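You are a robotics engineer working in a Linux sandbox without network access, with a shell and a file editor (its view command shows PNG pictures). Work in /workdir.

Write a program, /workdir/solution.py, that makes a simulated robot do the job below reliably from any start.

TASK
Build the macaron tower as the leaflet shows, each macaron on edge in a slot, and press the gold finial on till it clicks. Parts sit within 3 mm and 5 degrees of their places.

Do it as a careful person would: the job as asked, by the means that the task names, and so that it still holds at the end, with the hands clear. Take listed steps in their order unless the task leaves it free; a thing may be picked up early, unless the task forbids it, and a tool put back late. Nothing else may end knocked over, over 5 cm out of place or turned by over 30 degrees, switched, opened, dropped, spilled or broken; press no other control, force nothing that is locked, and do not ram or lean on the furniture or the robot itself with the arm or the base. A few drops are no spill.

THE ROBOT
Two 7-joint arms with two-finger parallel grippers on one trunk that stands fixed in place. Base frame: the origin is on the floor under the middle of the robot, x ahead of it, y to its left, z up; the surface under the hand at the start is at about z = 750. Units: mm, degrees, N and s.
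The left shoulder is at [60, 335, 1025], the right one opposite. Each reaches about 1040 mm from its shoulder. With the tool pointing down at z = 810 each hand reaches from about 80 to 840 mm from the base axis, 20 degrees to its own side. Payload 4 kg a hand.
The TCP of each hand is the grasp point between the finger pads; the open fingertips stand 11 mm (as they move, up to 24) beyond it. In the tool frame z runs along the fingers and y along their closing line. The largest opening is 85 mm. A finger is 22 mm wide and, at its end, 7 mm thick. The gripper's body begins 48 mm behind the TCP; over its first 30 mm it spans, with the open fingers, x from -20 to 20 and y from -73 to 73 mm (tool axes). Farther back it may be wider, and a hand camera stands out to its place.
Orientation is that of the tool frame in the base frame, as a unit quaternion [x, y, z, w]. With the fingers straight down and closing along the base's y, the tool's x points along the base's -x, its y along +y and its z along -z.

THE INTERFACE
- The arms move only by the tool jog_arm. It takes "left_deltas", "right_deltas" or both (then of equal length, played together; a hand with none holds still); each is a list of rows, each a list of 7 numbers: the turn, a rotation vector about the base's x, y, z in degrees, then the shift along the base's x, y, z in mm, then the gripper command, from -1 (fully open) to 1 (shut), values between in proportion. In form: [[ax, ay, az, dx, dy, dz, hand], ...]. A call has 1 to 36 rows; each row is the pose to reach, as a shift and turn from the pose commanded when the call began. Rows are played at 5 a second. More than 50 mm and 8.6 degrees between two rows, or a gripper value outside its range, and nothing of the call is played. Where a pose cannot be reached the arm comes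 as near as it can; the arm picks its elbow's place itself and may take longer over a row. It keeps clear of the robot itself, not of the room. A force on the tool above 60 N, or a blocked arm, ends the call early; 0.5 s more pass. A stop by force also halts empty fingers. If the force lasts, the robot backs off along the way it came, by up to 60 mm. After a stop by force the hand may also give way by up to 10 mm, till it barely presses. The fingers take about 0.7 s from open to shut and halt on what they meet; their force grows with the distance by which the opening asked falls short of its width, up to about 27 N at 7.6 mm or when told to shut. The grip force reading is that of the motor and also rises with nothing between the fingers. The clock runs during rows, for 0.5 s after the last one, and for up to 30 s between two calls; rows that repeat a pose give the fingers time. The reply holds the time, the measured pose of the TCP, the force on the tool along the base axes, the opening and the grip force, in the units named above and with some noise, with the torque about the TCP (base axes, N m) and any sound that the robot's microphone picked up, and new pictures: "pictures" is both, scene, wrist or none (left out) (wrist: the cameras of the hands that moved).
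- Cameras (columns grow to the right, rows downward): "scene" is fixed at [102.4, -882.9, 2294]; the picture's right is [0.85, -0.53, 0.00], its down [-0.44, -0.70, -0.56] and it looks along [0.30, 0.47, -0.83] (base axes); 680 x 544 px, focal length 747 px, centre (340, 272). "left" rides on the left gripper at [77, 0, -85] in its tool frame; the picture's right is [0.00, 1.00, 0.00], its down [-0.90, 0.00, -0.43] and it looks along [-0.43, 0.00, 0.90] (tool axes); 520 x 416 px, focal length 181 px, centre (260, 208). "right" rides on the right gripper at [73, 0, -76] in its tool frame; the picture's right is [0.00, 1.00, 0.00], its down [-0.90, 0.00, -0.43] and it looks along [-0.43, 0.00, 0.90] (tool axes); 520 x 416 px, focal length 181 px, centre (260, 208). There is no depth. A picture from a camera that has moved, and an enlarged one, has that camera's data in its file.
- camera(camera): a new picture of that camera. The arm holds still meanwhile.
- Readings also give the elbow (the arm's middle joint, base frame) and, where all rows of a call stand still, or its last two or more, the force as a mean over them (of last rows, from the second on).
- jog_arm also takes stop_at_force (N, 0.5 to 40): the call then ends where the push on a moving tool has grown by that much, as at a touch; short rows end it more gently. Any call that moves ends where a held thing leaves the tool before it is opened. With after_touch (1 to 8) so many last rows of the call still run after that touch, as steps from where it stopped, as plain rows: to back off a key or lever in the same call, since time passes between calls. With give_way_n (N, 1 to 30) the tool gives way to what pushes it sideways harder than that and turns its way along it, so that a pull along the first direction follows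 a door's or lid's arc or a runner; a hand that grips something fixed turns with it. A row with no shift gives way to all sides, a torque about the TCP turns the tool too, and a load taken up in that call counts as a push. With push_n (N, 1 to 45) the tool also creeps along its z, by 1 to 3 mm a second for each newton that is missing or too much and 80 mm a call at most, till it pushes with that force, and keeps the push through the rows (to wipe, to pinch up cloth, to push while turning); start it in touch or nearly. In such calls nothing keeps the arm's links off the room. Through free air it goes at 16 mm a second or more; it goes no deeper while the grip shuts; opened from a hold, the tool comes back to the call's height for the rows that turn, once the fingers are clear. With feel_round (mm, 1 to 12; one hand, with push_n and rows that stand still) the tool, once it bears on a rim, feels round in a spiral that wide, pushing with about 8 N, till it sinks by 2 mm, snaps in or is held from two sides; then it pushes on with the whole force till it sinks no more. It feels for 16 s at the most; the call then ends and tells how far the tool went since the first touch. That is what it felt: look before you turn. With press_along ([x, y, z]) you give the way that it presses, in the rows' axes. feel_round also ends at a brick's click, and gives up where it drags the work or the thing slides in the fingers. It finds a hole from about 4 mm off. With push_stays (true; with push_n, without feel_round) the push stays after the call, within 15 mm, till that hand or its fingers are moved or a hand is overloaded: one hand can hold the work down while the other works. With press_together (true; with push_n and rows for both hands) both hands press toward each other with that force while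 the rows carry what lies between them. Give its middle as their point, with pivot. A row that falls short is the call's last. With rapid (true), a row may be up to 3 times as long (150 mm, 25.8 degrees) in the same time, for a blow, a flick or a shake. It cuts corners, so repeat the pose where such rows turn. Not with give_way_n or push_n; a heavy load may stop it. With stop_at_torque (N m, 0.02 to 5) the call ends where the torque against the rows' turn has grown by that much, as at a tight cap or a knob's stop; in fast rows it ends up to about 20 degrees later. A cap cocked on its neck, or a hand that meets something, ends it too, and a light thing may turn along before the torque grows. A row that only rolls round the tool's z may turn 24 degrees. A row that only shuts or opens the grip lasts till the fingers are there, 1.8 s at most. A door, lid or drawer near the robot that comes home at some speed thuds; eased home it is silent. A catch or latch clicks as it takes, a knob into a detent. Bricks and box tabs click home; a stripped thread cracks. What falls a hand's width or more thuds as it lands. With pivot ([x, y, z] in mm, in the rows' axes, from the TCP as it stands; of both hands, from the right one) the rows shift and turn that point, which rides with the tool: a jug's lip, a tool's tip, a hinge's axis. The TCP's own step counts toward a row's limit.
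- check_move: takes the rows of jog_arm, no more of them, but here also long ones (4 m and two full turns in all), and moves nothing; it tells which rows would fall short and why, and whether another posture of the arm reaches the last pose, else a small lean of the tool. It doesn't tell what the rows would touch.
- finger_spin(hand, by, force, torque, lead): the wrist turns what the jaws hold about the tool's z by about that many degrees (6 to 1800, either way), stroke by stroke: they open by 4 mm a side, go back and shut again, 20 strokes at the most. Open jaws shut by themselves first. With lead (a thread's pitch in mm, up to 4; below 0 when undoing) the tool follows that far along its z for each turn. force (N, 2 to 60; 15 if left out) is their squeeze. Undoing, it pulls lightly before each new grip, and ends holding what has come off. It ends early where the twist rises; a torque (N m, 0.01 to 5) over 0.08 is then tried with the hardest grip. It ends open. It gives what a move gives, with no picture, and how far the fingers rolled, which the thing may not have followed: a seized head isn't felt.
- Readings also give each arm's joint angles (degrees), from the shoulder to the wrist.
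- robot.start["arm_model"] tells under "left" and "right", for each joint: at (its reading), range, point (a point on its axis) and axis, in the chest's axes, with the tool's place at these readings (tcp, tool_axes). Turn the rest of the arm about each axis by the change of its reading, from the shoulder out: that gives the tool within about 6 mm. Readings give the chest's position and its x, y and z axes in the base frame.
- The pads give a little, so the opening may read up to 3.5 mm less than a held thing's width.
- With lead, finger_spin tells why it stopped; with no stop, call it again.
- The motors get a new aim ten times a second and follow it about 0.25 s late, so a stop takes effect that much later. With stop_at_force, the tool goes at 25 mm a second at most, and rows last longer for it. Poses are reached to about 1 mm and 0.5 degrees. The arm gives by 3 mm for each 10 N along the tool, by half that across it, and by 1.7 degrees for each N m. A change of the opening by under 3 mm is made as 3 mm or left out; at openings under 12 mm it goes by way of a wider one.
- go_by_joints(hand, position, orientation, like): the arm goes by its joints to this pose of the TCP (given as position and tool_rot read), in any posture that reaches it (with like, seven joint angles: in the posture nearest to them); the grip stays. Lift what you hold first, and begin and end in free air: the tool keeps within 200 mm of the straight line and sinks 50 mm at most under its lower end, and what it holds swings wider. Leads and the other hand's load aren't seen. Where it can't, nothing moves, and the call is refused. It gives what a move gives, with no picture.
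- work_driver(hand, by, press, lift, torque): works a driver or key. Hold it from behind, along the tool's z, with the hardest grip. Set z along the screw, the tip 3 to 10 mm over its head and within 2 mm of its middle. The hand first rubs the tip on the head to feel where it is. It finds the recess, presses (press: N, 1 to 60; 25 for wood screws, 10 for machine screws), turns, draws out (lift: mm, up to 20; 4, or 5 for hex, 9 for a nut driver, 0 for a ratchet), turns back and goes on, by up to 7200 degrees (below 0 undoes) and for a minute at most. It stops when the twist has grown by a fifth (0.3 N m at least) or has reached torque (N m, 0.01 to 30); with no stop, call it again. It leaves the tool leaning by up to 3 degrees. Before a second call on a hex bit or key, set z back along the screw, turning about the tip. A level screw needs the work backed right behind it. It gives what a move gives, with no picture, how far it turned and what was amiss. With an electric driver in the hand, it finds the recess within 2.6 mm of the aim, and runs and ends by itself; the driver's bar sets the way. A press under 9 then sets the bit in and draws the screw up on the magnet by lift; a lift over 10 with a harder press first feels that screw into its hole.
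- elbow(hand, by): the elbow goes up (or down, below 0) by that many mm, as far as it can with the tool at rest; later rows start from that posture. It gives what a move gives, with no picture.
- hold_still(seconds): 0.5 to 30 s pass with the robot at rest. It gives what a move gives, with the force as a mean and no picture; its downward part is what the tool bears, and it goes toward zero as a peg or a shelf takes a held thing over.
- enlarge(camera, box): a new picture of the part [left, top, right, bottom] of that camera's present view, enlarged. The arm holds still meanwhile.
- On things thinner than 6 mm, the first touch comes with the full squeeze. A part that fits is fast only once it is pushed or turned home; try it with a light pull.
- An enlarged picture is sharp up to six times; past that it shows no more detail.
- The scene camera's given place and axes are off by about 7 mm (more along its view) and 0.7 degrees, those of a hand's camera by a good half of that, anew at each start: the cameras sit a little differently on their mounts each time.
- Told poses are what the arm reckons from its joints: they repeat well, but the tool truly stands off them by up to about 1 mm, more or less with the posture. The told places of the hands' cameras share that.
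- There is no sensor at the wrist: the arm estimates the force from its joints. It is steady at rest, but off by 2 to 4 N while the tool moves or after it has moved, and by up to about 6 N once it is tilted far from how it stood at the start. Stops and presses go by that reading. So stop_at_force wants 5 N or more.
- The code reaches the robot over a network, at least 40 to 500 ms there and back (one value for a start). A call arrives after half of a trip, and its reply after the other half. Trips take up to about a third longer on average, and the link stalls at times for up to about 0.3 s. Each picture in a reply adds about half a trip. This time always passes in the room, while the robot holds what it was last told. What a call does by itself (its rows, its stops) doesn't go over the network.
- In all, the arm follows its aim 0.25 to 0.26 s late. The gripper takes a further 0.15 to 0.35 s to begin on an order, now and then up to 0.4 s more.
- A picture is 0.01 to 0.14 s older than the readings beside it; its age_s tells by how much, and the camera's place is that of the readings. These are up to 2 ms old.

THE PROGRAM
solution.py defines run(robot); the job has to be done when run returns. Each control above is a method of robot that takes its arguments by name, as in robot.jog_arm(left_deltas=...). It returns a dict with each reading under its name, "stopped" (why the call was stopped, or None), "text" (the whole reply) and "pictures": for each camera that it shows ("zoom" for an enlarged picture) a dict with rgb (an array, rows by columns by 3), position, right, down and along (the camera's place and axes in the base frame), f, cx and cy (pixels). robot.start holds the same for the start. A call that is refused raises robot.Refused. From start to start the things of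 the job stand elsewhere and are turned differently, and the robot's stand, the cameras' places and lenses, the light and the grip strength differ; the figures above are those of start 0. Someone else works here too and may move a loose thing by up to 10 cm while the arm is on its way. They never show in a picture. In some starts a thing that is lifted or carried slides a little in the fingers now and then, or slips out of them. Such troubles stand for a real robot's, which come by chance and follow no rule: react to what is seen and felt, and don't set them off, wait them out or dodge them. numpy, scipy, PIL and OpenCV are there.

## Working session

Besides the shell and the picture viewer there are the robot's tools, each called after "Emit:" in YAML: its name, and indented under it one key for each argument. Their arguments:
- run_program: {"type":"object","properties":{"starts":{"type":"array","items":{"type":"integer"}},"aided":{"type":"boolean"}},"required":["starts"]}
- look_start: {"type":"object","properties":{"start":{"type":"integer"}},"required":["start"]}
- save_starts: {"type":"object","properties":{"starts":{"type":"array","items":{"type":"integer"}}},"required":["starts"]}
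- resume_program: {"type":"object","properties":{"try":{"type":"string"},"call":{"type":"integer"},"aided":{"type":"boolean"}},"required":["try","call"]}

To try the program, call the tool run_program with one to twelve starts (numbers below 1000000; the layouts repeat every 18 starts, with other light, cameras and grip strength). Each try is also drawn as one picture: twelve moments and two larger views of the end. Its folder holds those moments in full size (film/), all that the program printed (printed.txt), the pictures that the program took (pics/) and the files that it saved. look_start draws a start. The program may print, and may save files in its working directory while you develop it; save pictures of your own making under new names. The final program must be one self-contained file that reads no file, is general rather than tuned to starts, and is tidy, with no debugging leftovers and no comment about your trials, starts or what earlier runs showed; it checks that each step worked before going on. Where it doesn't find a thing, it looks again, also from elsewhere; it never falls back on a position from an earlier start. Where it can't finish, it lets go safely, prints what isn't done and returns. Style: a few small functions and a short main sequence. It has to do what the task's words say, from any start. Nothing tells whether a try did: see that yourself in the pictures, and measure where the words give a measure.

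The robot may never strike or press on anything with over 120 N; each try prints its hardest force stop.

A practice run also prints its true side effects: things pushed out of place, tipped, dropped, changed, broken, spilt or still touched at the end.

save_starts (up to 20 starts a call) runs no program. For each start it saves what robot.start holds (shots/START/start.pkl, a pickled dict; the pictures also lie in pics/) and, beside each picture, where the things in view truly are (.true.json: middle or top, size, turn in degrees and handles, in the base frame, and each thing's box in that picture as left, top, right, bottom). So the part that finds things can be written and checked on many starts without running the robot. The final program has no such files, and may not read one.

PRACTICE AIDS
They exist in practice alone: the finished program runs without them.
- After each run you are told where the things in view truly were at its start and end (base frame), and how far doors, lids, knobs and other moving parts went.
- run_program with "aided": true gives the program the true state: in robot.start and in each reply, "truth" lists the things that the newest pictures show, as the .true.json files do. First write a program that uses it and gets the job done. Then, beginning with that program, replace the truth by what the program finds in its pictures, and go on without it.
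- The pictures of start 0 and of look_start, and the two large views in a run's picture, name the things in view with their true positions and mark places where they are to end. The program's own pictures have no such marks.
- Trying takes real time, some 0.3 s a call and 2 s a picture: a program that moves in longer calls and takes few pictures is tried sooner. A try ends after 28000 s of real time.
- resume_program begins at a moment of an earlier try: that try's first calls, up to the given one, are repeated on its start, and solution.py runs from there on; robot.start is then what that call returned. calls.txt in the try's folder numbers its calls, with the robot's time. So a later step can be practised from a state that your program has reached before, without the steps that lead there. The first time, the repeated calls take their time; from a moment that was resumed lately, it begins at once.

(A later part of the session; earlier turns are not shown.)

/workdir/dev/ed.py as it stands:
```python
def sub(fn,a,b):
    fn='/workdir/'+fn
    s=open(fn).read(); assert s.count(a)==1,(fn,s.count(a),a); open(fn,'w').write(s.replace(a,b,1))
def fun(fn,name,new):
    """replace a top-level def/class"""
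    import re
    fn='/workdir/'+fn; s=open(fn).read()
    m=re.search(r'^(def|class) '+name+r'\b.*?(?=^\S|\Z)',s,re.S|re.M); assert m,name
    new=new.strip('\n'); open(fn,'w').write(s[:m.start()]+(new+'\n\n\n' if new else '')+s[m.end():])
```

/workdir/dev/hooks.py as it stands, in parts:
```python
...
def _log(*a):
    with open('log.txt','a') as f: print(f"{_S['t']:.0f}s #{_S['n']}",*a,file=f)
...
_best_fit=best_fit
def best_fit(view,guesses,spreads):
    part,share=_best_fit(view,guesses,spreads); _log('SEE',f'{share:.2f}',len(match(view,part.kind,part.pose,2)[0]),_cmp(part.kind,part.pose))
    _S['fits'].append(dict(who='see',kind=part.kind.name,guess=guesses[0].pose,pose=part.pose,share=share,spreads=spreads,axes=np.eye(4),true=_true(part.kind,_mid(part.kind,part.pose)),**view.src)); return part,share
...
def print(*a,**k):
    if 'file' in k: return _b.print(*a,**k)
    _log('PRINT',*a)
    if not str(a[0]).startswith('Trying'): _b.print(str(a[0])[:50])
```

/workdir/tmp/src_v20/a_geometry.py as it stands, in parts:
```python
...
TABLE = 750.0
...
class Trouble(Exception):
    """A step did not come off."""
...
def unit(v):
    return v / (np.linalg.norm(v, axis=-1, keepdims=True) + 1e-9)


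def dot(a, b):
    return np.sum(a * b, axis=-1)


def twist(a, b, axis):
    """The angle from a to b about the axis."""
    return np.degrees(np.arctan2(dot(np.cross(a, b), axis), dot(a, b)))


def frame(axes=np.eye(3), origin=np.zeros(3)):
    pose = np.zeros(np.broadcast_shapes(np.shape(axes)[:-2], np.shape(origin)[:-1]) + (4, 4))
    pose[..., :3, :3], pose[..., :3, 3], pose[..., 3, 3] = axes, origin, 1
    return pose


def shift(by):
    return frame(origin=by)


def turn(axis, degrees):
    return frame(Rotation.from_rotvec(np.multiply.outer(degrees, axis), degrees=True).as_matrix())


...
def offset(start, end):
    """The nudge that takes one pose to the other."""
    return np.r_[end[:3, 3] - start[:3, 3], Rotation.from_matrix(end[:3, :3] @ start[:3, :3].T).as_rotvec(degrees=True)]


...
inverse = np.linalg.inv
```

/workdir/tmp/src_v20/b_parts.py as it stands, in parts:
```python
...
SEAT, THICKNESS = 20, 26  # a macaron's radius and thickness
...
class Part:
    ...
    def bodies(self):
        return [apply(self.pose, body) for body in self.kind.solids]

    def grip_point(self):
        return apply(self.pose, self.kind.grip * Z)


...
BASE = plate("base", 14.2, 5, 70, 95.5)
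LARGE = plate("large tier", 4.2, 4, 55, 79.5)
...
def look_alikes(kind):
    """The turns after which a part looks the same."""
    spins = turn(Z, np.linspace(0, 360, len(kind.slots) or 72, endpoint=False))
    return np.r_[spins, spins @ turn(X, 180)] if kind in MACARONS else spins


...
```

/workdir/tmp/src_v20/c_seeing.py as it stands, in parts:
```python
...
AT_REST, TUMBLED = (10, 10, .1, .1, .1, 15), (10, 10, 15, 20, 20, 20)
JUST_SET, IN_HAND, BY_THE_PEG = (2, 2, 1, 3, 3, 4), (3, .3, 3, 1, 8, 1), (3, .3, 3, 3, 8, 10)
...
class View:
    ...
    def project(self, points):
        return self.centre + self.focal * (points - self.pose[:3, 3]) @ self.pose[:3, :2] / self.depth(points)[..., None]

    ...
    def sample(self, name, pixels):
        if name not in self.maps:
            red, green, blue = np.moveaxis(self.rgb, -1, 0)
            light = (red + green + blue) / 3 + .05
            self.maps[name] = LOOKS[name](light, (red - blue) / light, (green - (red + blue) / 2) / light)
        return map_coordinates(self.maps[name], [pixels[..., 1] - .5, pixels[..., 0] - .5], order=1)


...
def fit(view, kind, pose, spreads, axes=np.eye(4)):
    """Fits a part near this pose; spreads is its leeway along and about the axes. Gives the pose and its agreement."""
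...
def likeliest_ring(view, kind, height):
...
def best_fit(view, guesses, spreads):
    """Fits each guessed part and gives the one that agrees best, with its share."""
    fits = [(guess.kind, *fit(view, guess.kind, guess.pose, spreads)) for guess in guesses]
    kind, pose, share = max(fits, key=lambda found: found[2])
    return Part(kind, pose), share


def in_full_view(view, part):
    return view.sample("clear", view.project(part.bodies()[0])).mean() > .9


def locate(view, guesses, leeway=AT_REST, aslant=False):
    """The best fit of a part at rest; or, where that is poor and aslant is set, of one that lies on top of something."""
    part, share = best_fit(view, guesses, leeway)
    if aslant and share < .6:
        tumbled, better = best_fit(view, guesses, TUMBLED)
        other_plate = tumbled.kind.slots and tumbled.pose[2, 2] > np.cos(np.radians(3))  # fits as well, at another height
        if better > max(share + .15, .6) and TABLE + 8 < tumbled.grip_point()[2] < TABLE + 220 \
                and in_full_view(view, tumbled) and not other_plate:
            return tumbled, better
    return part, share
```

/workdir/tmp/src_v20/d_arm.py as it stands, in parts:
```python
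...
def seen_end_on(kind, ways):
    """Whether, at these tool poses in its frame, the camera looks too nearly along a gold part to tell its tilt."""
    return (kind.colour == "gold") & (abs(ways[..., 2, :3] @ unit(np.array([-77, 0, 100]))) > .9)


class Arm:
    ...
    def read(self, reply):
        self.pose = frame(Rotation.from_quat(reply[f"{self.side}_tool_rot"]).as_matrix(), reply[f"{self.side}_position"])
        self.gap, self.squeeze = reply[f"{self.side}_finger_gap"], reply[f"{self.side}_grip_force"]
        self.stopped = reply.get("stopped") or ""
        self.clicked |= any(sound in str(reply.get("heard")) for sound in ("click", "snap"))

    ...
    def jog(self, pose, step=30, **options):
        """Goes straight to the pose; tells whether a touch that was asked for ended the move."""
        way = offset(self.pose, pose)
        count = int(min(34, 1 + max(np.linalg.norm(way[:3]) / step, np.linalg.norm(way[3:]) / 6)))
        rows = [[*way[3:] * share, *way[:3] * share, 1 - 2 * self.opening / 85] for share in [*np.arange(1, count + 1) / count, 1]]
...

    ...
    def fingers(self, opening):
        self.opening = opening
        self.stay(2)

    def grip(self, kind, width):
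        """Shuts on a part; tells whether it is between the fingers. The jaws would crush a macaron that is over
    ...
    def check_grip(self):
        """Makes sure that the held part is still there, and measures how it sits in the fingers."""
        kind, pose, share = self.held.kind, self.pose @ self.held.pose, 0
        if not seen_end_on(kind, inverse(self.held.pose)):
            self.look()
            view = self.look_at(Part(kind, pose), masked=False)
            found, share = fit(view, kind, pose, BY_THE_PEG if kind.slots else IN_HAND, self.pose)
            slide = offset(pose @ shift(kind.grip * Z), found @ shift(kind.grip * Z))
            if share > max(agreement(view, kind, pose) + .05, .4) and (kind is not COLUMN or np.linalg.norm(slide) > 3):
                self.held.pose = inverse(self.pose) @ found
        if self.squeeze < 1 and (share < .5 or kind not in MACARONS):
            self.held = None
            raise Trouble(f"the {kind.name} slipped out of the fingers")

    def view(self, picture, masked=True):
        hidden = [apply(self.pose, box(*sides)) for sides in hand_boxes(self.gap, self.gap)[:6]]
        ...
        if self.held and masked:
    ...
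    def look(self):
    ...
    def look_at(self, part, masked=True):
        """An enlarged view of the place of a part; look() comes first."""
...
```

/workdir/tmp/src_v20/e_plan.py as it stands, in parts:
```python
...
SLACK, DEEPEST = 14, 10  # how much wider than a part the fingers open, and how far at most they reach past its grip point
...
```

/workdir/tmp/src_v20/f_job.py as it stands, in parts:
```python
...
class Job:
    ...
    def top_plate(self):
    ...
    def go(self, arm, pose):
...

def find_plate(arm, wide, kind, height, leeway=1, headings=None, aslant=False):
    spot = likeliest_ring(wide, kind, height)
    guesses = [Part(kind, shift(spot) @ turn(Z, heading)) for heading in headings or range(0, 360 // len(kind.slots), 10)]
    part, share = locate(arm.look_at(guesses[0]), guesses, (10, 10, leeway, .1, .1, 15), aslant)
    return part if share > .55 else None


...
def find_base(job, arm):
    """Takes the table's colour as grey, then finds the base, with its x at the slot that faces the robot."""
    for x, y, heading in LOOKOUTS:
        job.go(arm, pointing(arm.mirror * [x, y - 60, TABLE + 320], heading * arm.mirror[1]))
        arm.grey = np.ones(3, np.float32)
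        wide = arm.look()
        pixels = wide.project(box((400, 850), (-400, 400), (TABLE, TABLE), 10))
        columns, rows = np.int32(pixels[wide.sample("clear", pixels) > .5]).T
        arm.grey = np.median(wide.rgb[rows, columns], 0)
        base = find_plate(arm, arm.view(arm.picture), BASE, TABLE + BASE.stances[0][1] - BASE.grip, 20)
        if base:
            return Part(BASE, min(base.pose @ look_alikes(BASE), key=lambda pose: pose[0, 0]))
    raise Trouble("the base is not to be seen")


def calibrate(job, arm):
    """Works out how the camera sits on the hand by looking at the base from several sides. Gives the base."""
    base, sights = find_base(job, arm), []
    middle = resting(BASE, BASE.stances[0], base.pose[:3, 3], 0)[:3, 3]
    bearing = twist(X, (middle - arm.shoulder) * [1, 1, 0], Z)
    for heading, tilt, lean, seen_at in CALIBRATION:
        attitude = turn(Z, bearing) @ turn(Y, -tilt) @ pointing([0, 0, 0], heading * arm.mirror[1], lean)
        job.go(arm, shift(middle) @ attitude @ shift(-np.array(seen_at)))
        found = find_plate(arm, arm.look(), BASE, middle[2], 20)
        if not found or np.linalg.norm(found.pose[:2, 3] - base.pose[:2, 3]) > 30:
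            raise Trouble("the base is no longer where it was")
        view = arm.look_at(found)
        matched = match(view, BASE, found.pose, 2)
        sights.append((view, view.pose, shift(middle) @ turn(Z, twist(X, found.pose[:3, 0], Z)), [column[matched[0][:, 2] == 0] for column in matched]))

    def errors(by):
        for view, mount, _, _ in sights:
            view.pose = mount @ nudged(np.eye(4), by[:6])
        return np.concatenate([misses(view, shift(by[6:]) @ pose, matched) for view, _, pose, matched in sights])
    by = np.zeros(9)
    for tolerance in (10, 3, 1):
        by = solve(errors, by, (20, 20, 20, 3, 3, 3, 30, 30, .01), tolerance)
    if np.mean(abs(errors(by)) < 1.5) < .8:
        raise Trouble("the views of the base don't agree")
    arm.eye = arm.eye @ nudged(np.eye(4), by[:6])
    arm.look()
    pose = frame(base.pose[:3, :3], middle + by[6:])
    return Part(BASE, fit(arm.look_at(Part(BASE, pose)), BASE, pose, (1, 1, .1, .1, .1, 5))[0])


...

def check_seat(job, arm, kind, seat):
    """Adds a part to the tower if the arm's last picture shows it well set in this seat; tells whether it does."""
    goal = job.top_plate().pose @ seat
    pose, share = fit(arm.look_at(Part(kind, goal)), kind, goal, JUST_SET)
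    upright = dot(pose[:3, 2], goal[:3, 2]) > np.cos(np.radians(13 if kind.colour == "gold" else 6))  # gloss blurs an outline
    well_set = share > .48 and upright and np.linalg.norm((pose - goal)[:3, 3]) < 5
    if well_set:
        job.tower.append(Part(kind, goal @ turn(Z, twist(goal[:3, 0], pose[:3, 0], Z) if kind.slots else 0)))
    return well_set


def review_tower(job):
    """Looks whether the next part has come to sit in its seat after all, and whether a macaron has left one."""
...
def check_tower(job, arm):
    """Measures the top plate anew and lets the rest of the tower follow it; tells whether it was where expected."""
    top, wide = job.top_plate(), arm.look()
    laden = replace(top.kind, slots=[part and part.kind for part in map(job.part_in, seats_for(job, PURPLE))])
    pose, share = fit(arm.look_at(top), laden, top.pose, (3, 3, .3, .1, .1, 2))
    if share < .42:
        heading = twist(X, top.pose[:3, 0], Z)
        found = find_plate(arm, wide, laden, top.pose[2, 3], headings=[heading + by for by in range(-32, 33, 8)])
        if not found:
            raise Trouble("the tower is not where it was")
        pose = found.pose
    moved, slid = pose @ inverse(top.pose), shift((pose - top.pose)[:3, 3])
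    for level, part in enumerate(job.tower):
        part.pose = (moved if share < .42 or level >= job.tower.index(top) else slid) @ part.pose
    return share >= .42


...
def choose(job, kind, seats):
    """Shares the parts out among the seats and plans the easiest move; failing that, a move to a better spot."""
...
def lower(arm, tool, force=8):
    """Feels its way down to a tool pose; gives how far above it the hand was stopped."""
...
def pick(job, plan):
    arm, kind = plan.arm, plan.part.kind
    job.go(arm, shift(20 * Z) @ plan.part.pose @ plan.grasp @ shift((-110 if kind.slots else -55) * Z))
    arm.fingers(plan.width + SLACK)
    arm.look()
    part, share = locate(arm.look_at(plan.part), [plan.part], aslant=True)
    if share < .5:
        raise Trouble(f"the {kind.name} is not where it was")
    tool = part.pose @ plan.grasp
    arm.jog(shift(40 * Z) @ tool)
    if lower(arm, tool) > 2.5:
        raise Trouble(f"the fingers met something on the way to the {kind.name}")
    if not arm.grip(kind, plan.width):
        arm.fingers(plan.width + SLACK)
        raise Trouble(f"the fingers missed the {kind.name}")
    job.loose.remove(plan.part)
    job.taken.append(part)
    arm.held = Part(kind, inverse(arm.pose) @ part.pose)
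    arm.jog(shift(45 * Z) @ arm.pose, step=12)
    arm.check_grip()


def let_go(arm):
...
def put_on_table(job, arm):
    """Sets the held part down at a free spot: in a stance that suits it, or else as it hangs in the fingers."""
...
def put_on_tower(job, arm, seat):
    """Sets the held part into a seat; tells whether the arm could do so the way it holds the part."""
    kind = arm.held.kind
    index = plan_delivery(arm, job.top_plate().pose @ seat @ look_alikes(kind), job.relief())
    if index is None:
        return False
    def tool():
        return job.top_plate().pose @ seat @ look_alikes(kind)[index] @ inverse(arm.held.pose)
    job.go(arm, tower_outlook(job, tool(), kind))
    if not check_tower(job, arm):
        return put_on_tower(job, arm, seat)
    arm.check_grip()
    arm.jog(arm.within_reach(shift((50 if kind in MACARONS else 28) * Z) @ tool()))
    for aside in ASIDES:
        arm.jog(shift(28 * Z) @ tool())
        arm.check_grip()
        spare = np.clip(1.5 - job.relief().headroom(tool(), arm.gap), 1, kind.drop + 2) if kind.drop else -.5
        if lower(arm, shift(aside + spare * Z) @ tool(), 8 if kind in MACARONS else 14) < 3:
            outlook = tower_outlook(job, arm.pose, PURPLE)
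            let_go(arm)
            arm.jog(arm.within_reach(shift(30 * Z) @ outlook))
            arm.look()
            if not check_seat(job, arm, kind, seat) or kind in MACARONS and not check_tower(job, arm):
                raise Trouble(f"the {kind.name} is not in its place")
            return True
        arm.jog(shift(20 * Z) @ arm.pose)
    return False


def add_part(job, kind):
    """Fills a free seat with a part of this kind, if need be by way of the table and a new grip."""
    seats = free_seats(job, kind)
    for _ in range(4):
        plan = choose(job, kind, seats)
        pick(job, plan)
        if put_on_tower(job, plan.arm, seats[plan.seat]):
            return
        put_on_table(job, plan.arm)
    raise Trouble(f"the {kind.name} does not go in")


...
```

```bash
cd /workdir && cat dev/ed.py && cat dev/build.sh && cat dev/mockall.sh && sed -n 1,200p dev/mock.py
```

```text
def sub(fn,a,b):
    fn='/workdir/'+fn
    s=open(fn).read(); assert s.count(a)==1,(fn,s.count(a),a); open(fn,'w').write(s.replace(a,b,1))
def fun(fn,name,new):
    """replace a top-level def/class"""
    import re
    fn='/workdir/'+fn; s=open(fn).read()
    m=re.search(r'^(def|class) '+name+r'\b.*?(?=^\S|\Z)',s,re.S|re.M); assert m,name
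    new=new.strip('\n'); open(fn,'w').write(s[:m.start()]+(new+'\n\n\n' if new else '')+s[m.end():])
#!/bin/bash
cd /workdir; cat src/[a-z]_*.py > solution.py
if [ "$1" != final ]; then cat dev/hooks.py $@ >> solution.py; fi
python3 -c "import ast;ast.parse(open('solution.py').read())" && wc -l solution.py
#!/bin/bash
cd /workdir
for k in 0 1; do (mkdir -p tmp/m$k; sed "s#/workdir/tmp/mock#/workdir/tmp/m$k#g" dev/mock.py > tmp/m$k/mock.py; python3 tmp/m$k/mock.py $(seq $k 2 17) | grep -v "is built") & done; wait
"""flow test: python3 dev/mock.py starts... ; uses solution.py (with hooks)"""
import sys,os,glob,json,pickle
import numpy as np
os.makedirs('/workdir/tmp/mock',exist_ok=True); os.chdir('/workdir/tmp/mock')
G={}; exec(compile(open('/workdir/solution.py').read(),'solution.py','exec'),G); globals().update({k:v for k,v in G.items() if not k.startswith('__') and k!='print'})
def layout(s):
    T={}
    for fn in glob.glob(f'/workdir/shots/{s}/**/*.true.json',recursive=True):
        J=json.load(open(fn)); J=J if isinstance(J,list) else J['things']
        for t in J: T[t['name'],tuple(t.get('centre',t.get('middle')))]=t
    return list(T.values())
KN={'tower base':BASE,'large tier':LARGE,'small tier':SMALL,'tower column':COLUMN,'tower finial':FINIAL,'purple macaron':PURPLE,'teal macaron':TEAL,'white macaron':WHITE}
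class Rb:
    class Refused(Exception): pass
    def __init__(s,n):
        s.start=pickle.load(open(f'/workdir/shots/{n}/start.pkl','rb')); s.r={k:v for k,v in s.start.items() if k not in('pictures','arm_model')}; s.r['stopped']=None; s.r['truth']=layout(n)
        s.cam={}
        for side in('left','right'):
            p=s.start['pictures'][side]; s.cam[side]=inverse(s.pose(side))@frame(np.c_[p['right'],p['down'],p['along']],p['position'])
    def pose(s,side): return frame(Rotation.from_quat(s.r[side+'_tool_rot']).as_matrix(),s.r[side+'_position'])
    def put(s,side,T): s.r[side+'_position']=list(T[:3,3]); s.r[side+'_tool_rot']=list(Rotation.from_matrix(T[:3,:3]).as_quat())
    def go_by_joints(s,hand,position,orientation,like): s.put(hand,frame(Rotation.from_quat(orientation).as_matrix(),position)); return dict(s.r)
    def jog_arm(s,left_deltas=None,right_deltas=None,**k):
        side='left' if left_deltas else 'right'; rows=np.array(left_deltas or right_deltas); assert len(rows)<=36 and abs(rows[:,6]).max()<=1
        d=np.diff(np.r_[np.zeros((1,7)),rows],axis=0); assert np.linalg.norm(d[:,:3],axis=1).max()<8.6 and np.linalg.norm(d[:,3:6],axis=1).max()<50
        row=rows[-1]; T=nudged(s.pose(side),np.r_[row[3:6],row[:3]]); o=(1-row[6])*42.5
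        if o==0 and k.get('stop_at_force')==8: T[2,3]+=9
        s.put(side,T)
        w={6:15,17:26,22:31,25.3:26,39.3:40,49:58,44:53}.get(round(o,1)); s.r[side+'_finger_gap']=w or o; s.r[side+'_grip_force']=6 if w else 0
        return dict(s.r,**({'heard':'snap'} if k.get('push_n') else {}))
    def pic(s,side):
        T=s.pose(side)@s.cam[side]; return dict(s.start['pictures'][side],position=T[:3,3],right=T[:3,0],down=T[:3,1],along=T[:3,2])
    def camera(s,camera): return dict(s.r,pictures={camera:s.pic(camera)})
    def enlarge(s,camera,box): assert 0<=box[0]<box[2]<=520 and 0<=box[1]<box[3]<=416,box; return dict(s.r,pictures={'zoom':s.pic(camera)})
    def hold_still(s,seconds): return dict(s.r)
for n in map(int,sys.argv[1:]):
    if os.path.exists('log.txt'): os.remove('log.txt')
    parts=[];racks=[]
    for t in layout(n):
        k=KN.get(t['name']); c=np.array(t['centre'],float)
        if k is BASE: base=Part(BASE,min(resting(BASE,BASE.stances[0],c,t['yaw']-90)@look_alikes(BASE),key=lambda p:p[0,0]))
        elif k in MACARONS: parts.append(Part(k,resting(k,(90,30),c,t['yaw']+90))); racks.append(apply(shift(c*[1,1,0]+760*Z)@turn(Z,t['yaw']),box((-38,38),(-32,32),(0,0))))
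        elif k: parts.append(Part(k,resting(k,k.stances[0],c,t['yaw']-90)))
    if n==13: parts=[p for p in parts if p.kind is not FINIAL]+[Part(FINIAL,resting(FINIAL,FINIAL.stances[1],np.array([886,-363]),-88))]
    for k in (WHITE,FINIAL):
        while sum(p.kind is k for p in parts)<LEAFLET.count(k):
            spot=Relief([base]+parts,racks,[]).free_spot(60); parts.append(Part(k,resting(k,k.stances[1],spot,n*50.)))
    def cal(job,arm): arm.grey=np.ones(3,np.float32); return base
    def stock(job,arm,a): job.loose=parts; job.racks=racks
    G['calibrate']=cal; G['take_stock']=stock; G['_fit']=lambda v,k,p,s,a=None:(p,.9)
    G['run'](Rb(n)); L=open('log.txt').read()
    print(n,'calls',G['_S']['n'],'picks',L.count('CHOOSE'),'troubles',L.count('TROUBLE'),L[L.find('Traceback'):][-600:] if 'Traceback' in L else ''); G['_S']['n']=0; G['_S']['fits']=[]
```

```bash
cd /workdir && cat > tmp/e.py <<'EOF'
exec(open('/workdir/dev/ed.py').read())
sub('src/c_seeing.py','''def in_full_view(view, part):
    return view.sample("clear", view.project(part.bodies()[0])).mean() > .9


''','''def spun(part):
    """Guesses for a part: a plate's ring fits at any turn, so its slots are looked for all round."""
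    half = 180 // len(part.kind.slots) if part.kind.slots else 0
    return [Part(part.kind, part.pose @ turn(Z, by)) for by in sorted(range(-half, half + 1, 10), key=abs)]


''')
fun('src/c_seeing.py','locate','''
def locate(view, guesses, leeway=AT_REST, aslant=False):
    """The best fit of a part at rest; or, where that is poor and aslant is set, of one that lies on top of something."""
    part, share = best_fit(view, guesses, leeway)
    if aslant and share < (.75 if part.kind.slots else .6):
        tumbled, better = best_fit(view, guesses, TUMBLED)
        in_view = view.sample("clear", view.project(tumbled.bodies()[0])).mean() > .75
        other_plate = tumbled.kind.slots and tumbled.pose[2, 2] > np.cos(np.radians(3))  # fits as well, at another height
        if better > max(share + .15, .6) and TABLE + 8 < tumbled.grip_point()[2] < TABLE + 220 and in_view and not other_plate:
            return tumbled, better
    return part, share
''')
fun('src/f_job.py','find_plate','''
def find_plate(arm, wide, kind, height, leeway=1, heading=0, aslant=False):
    guess = Part(kind, shift(likeliest_ring(wide, kind, height)) @ turn(Z, heading))
    part, share = locate(arm.look_at(guess), spun(guess), (10, 10, leeway, .1, .1, 15), aslant)
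    return part if share > .55 else None
''')
sub('src/f_job.py','''        heading = twist(X, top.pose[:3, 0], Z)
        found = find_plate(arm, wide, laden, top.pose[2, 3], headings=[heading + by for by in range(-32, 33, 8)])
''','''        found = find_plate(arm, wide, laden, top.pose[2, 3], heading=twist(X, top.pose[:3, 0], Z))
''')
sub('src/f_job.py','''    """Takes the table's colour as grey, then finds the base, with its x at the slot that faces the robot."""''','''    """Takes the table's colour as grey, then finds the base."""''')
sub('src/f_job.py','''            return Part(BASE, min(base.pose @ look_alikes(BASE), key=lambda pose: pose[0, 0]))
''','''            return base
''')
sub('src/f_job.py','''    """Works out how the camera sits on the hand by looking at the base from several sides. Gives the base."""''','''    """Works out how the camera sits on the hand by looking at the base from several sides.
    Gives the base, with its x at the slot that faces the robot."""''')
sub('src/f_job.py','''    pose = frame(base.pose[:3, :3], middle + by[6:])
    return Part(BASE, fit(arm.look_at(Part(BASE, pose)), BASE, pose, (1, 1, .1, .1, .1, 5))[0])
''','''    guess = Part(BASE, shift(middle + by[6:]))
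    base, _ = best_fit(arm.look_at(guess), spun(guess), (1, 1, .1, .1, .1, 15))
    return Part(BASE, min(base.pose @ look_alikes(BASE), key=lambda pose: pose[0, 0]))
''')
fun('src/f_job.py','check_seat','''
def check_seat(job, arm, kind, seat):
    """Adds a part to the tower if the arm's last picture shows it well set in this seat; tells whether it does."""
    goal = job.top_plate().pose @ seat
    found, share = best_fit(arm.look_at(Part(kind, goal)), spun(Part(kind, goal)), JUST_SET)
    tolerance = 13 if kind.colour == "gold" else 6  # gloss blurs an outline
    upright = dot(found.pose[:3, 2], goal[:3, 2]) > np.cos(np.radians(tolerance))
    well_set = share > .48 and upright and np.linalg.norm((found.pose - goal)[:3, 3]) < 5
    if well_set:
        job.tower.append(Part(kind, goal @ turn(Z, twist(goal[:3, 0], found.pose[:3, 0], Z) if kind.slots else 0)))
    return well_set
''')
fun('src/f_job.py','pick','''
def lift(job, arm, part):
    """Lifts a part that the fingers have shut on; one that lies under a tier is drawn out first."""
    points = np.vstack(part.bodies())
    nearest = np.linalg.norm(points[:, :2] - job.tower[0].pose[:2, 3], axis=1).min()
    if any(other.pose[2, 3] > points[:, 2].max() and nearest < other.kind.ring + 4 for other in job.tower):
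        outward = unit((part.grip_point() - job.tower[0].pose[:3, 3]) * [1, 1, 0])
        arm.jog(shift(10 * Z + (LARGE.ring + 10 - nearest) * outward) @ arm.pose, step=6)
    arm.jog(shift(45 * Z) @ arm.pose, step=12)


def pick(job, plan):
    """Takes a part, and tells whether it did: one that is turned otherwise than thought is left for a new plan."""
    arm, part, kind = plan.arm, plan.part, plan.part.kind
    job.go(arm, shift(20 * Z) @ part.pose @ plan.grasp @ shift((-110 if kind.slots else -55) * Z))
    arm.fingers(plan.width + SLACK)
    arm.look()
    found, share = locate(arm.look_at(part), spun(part), aslant=True)
    if share < .5:
        raise Trouble(f"the {kind.name} is not where it was")
    surprise, part.pose = offset(part.pose, found.pose), found.pose
    if np.linalg.norm(surprise[3:]) > 15:
        return False
    arm.jog(shift(40 * Z) @ part.pose @ plan.grasp)
    if lower(arm, part.pose @ plan.grasp) > 2.5:
        raise Trouble(f"the fingers met something on the way to the {kind.name}")
    if not arm.grip(kind, plan.width):
        arm.fingers(plan.width + SLACK)
        raise Trouble(f"the fingers missed the {kind.name}")
    job.loose.remove(part)
    job.taken.append(part)
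    arm.held = Part(kind, inverse(arm.pose) @ part.pose)
    lift(job, arm, part)
    arm.check_grip()
    return True
''')
sub('src/f_job.py','''    for _ in range(4):
        plan = choose(job, kind, seats)
        pick(job, plan)
        if put_on_tower(job, plan.arm, seats[plan.seat]):
            return
        put_on_table(job, plan.arm)
''','''    for _ in range(5):
        plan = choose(job, kind, seats)
        if pick(job, plan):
            if put_on_tower(job, plan.arm, seats[plan.seat]):
                return
            put_on_table(job, plan.arm)
''')
sub('src/f_job.py','''    arm.check_grip()
    lower(arm, goal @ inverse(arm.held.pose))
''','''    if not arm.check_grip():
        return put_on_table(job, arm)
    lower(arm, goal @ inverse(arm.held.pose))
''')
sub('src/f_job.py','''    if not check_tower(job, arm):
        return put_on_tower(job, arm, seat)
    arm.check_grip()
''','''    if not (check_tower(job, arm) and arm.check_grip()):
        return put_on_tower(job, arm, seat)
''')
sub('src/f_job.py','''        arm.check_grip()
        spare =''','''        if not arm.check_grip():
            return put_on_tower(job, arm, seat)
        spare =''')
sub('src/d_arm.py','''        """Makes sure that the held part is still there, and measures how it sits in the fingers."""
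        kind, pose, share = self.held.kind, self.pose @ self.held.pose, 0
''','''        """Makes sure that the held part is still there and measures how it sits; tells whether that is much as before."""
        kind, before, share = self.held.kind, self.held.pose, 0
        pose = self.pose @ before
''')
sub('src/d_arm.py','''            raise Trouble(f"the {kind.name} slipped out of the fingers")
''','''            raise Trouble(f"the {kind.name} slipped out of the fingers")
        return np.linalg.norm(offset(before, self.held.pose)[3:]) < 10
''')
sub('src/d_arm.py','seen_end_on(kind, inverse(self.held.pose))','seen_end_on(kind, inverse(before))')
sub('dev/hooks.py',"part,share=_best_fit(view,guesses,spreads); _log('SEE',","part,share=_best_fit(view,guesses,spreads); _log('SEAT' if _sys._getframe(1).f_code.co_name=='check_seat' else 'SEE',")
EOF
python3 tmp/e.py && dev/build.sh && python3 - <<'EOF'
for h in (36,45,60): print(sorted(range(-h,h+1,10),key=abs))
EOF
cat dev/sum.py dev/yaw.py
```

```text
1194 solution.py
[4, -6, 14, -16, 24, -26, 34, -36]
[-5, 5, -15, 15, -25, 25, -35, 35, -45, 45]
[0, -10, 10, -20, 20, -30, 30, -40, 40, -50, 50, -60, 60]
"""summary of runs: python3 dev/sum.py 030"""
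import sys,glob,re,collections
for d in sorted(sum([glob.glob(f'/workdir/runs/{a}*') for a in sys.argv[1:]],[]),key=lambda s:(s.split('_')[0],int(s.split('start')[1]))):
    L=open(d+'/log.txt').read().split('\n'); T=[re.sub(r'^\d+s ','',l).replace('TROUBLE ','').replace(' macaron','')[:60] for l in L if 'TROUBLE' in l]
    fm=max([float(m.group(2)) for l in L for m in [re.search(r'gap (2[2-6]\.\d) (\S+)',l)] if m and float(m.group(2))<12]+[0])
    print(d.split('/')[-1],L[-2].split(' ')[:2],'picks',sum('CHOOSE' in l for l in L),'lowers',sum('LOWER' in l for l in L),'refused',sum('REFUSED' in l for l in L),'Fmax',fm,T[:6],'CRASH' if any('Traceback' in l for l in L) else '')
import glob,re,sys
for fn in sorted(sum([glob.glob(f'/workdir/runs/{a}*/log.txt') for a in sys.argv[1:]],[])):
    L=open(fn).read(); B=[float(m.group(1)) for m in re.finditer(r'FIT check_tower.*\] base .* yaw (\S+)',L)]
    if not B: continue
    s=fn.split('/')[3][1:].replace('_start',':')
    for nm,p in(('large',90),('small',120)):
        Y=[float(m.group(2)) for m in re.finditer(r'FIT (check_tower|check_seat) 0\.[6-9]\d.*\] '+nm+r' tier .* yaw (\S+)',L)]
        Y=[round((y-B[-1]+p/2)%p-p/2) for y in Y]; s+=' '+nm[0]+':'+','.join(str(y) for i,y in enumerate(Y) if i==0 or y!=Y[i-1])
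    print(s,end=' | ')
```

```bash
cd /workdir && cat > tmp/e.py <<'EOF'
exec(open('/workdir/dev/ed.py').read())
sub('src/c_seeing.py','''    half = 180 // len(part.kind.slots) if part.kind.slots else 0
    return [Part(part.kind, part.pose @ turn(Z, by)) for by in sorted(range(-half, half + 1, 10), key=abs)]
''','''    steps = 18 // len(part.kind.slots) if part.kind.slots else 0
    return [Part(part.kind, part.pose @ turn(Z, 10 * step)) for step in sorted(range(-steps, steps + 1), key=abs)]
''')
sub('dev/yaw.py',"FIT (check_tower|check_seat) 0","(FIT check_tower|SEAT) 0")
EOF
python3 tmp/e.py && dev/build.sh && time dev/mockall.sh; cp -r src tmp/src_v21; python3 dev/sum.py 030 031 | cut -c1-260
```

```text
1194 solution.py
0 calls 625 picks 19 troubles 0 
2 calls 625 picks 19 troubles 0 
4 calls 626 picks 19 troubles 0 
6 calls 602 picks 18 troubles 0 
8 calls 623 picks 19 troubles 0 
10 calls 610 picks 18 troubles 0 
12 calls 603 picks 18 troubles 0 
14 calls 621 picks 19 troubles 0 
16 calls 597 picks 18 troubles 0 
1 calls 600 picks 18 troubles 0 
3 calls 620 picks 19 troubles 0 
5 calls 600 picks 18 troubles 0 
7 calls 622 picks 19 troubles 0 
9 calls 598 picks 18 troubles 0 
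11 calls 608 picks 18 troubles 0 
13 calls 630 picks 19 troubles 0 
15 calls 605 picks 18 troubles 0 
17 calls 623 picks 19 troubles 0 
030_start0 ['1215s', '#789'] picks 19 lowers 38 refused 0 Fmax 3.0 ['#339 the fingers missed the large tier'] 
030_start2 ['914s', '#705'] picks 17 lowers 35 refused 6 Fmax 3.4 [] 
030_start5 ['895s', '#733'] picks 18 lowers 42 refused 0 Fmax 3.6 [] 
030_start8 ['903s', '#703'] picks 18 lowers 37 refused 0 Fmax 3.2 [] 
030_start10 ['900s', '#728'] picks 18 lowers 37 refused 1 Fmax 3.7 [] 
030_start13 ['1007s', '#776'] picks 16 lowers 32 refused 0 Fmax 4.1 ['#653 no finial is in sight and within reach', '#674 no finial is in sight and within reach', '#695 no finial is in sight and within reach', '#715 no finial is in sight and within reach', '#7
030_start14 ['1286s', '#1074'] picks 21 lowers 41 refused 0 Fmax 3.4 ['#481 stopped in row 2 (right hand): the held thing left the ', '#581 no teal is in sight and within reach', '#680 no teal is in sight and within reach', '#737 the teal slipped out of the fi
030_start16 ['889s', '#725'] picks 17 lowers 35 refused 1 Fmax 3.1 [] 
031_start1 ['813s', '#698'] picks 17 lowers 35 refused 0 Fmax 4.0 [] 
031_start3 ['1078s', '#766'] picks 18 lowers 37 refused 0 Fmax 3.2 ['#317 the column is not in its place'] 
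031_start4 ['1095s', '#732'] picks 19 lowers 39 refused 0 Fmax 3.2 [] 
031_start6 ['1035s', '#756'] picks 19 lowers 37 refused 0 Fmax 3.3 ['#653 the finial slipped out of the fingers', '#692 the finial slipped out of the fingers'] 
031_start7 ['1033s', '#789'] picks 19 lowers 38 refused 0 Fmax 3.9 ['#550 the fingers missed the small tier'] 
031_start9 ['1038s', '#713'] picks 18 lowers 37 refused 0 Fmax 3.6 [] 
031_start13 ['921s', '#723'] picks 18 lowers 37 refused 0 Fmax 3.9 [] 
031_start15 ['859s', '#719'] picks 18 lowers 37 refused 3 Fmax 3.6 [] 
031_start17 ['1216s', '#862'] picks 20 lowers 39 refused 0 Fmax 3.4 ['#344 the fingers missed the large tier', '#581 the column slipped out of the fingers'] 
real	1m8.408s
user	2m12.381s
sys	0m2.734s
```

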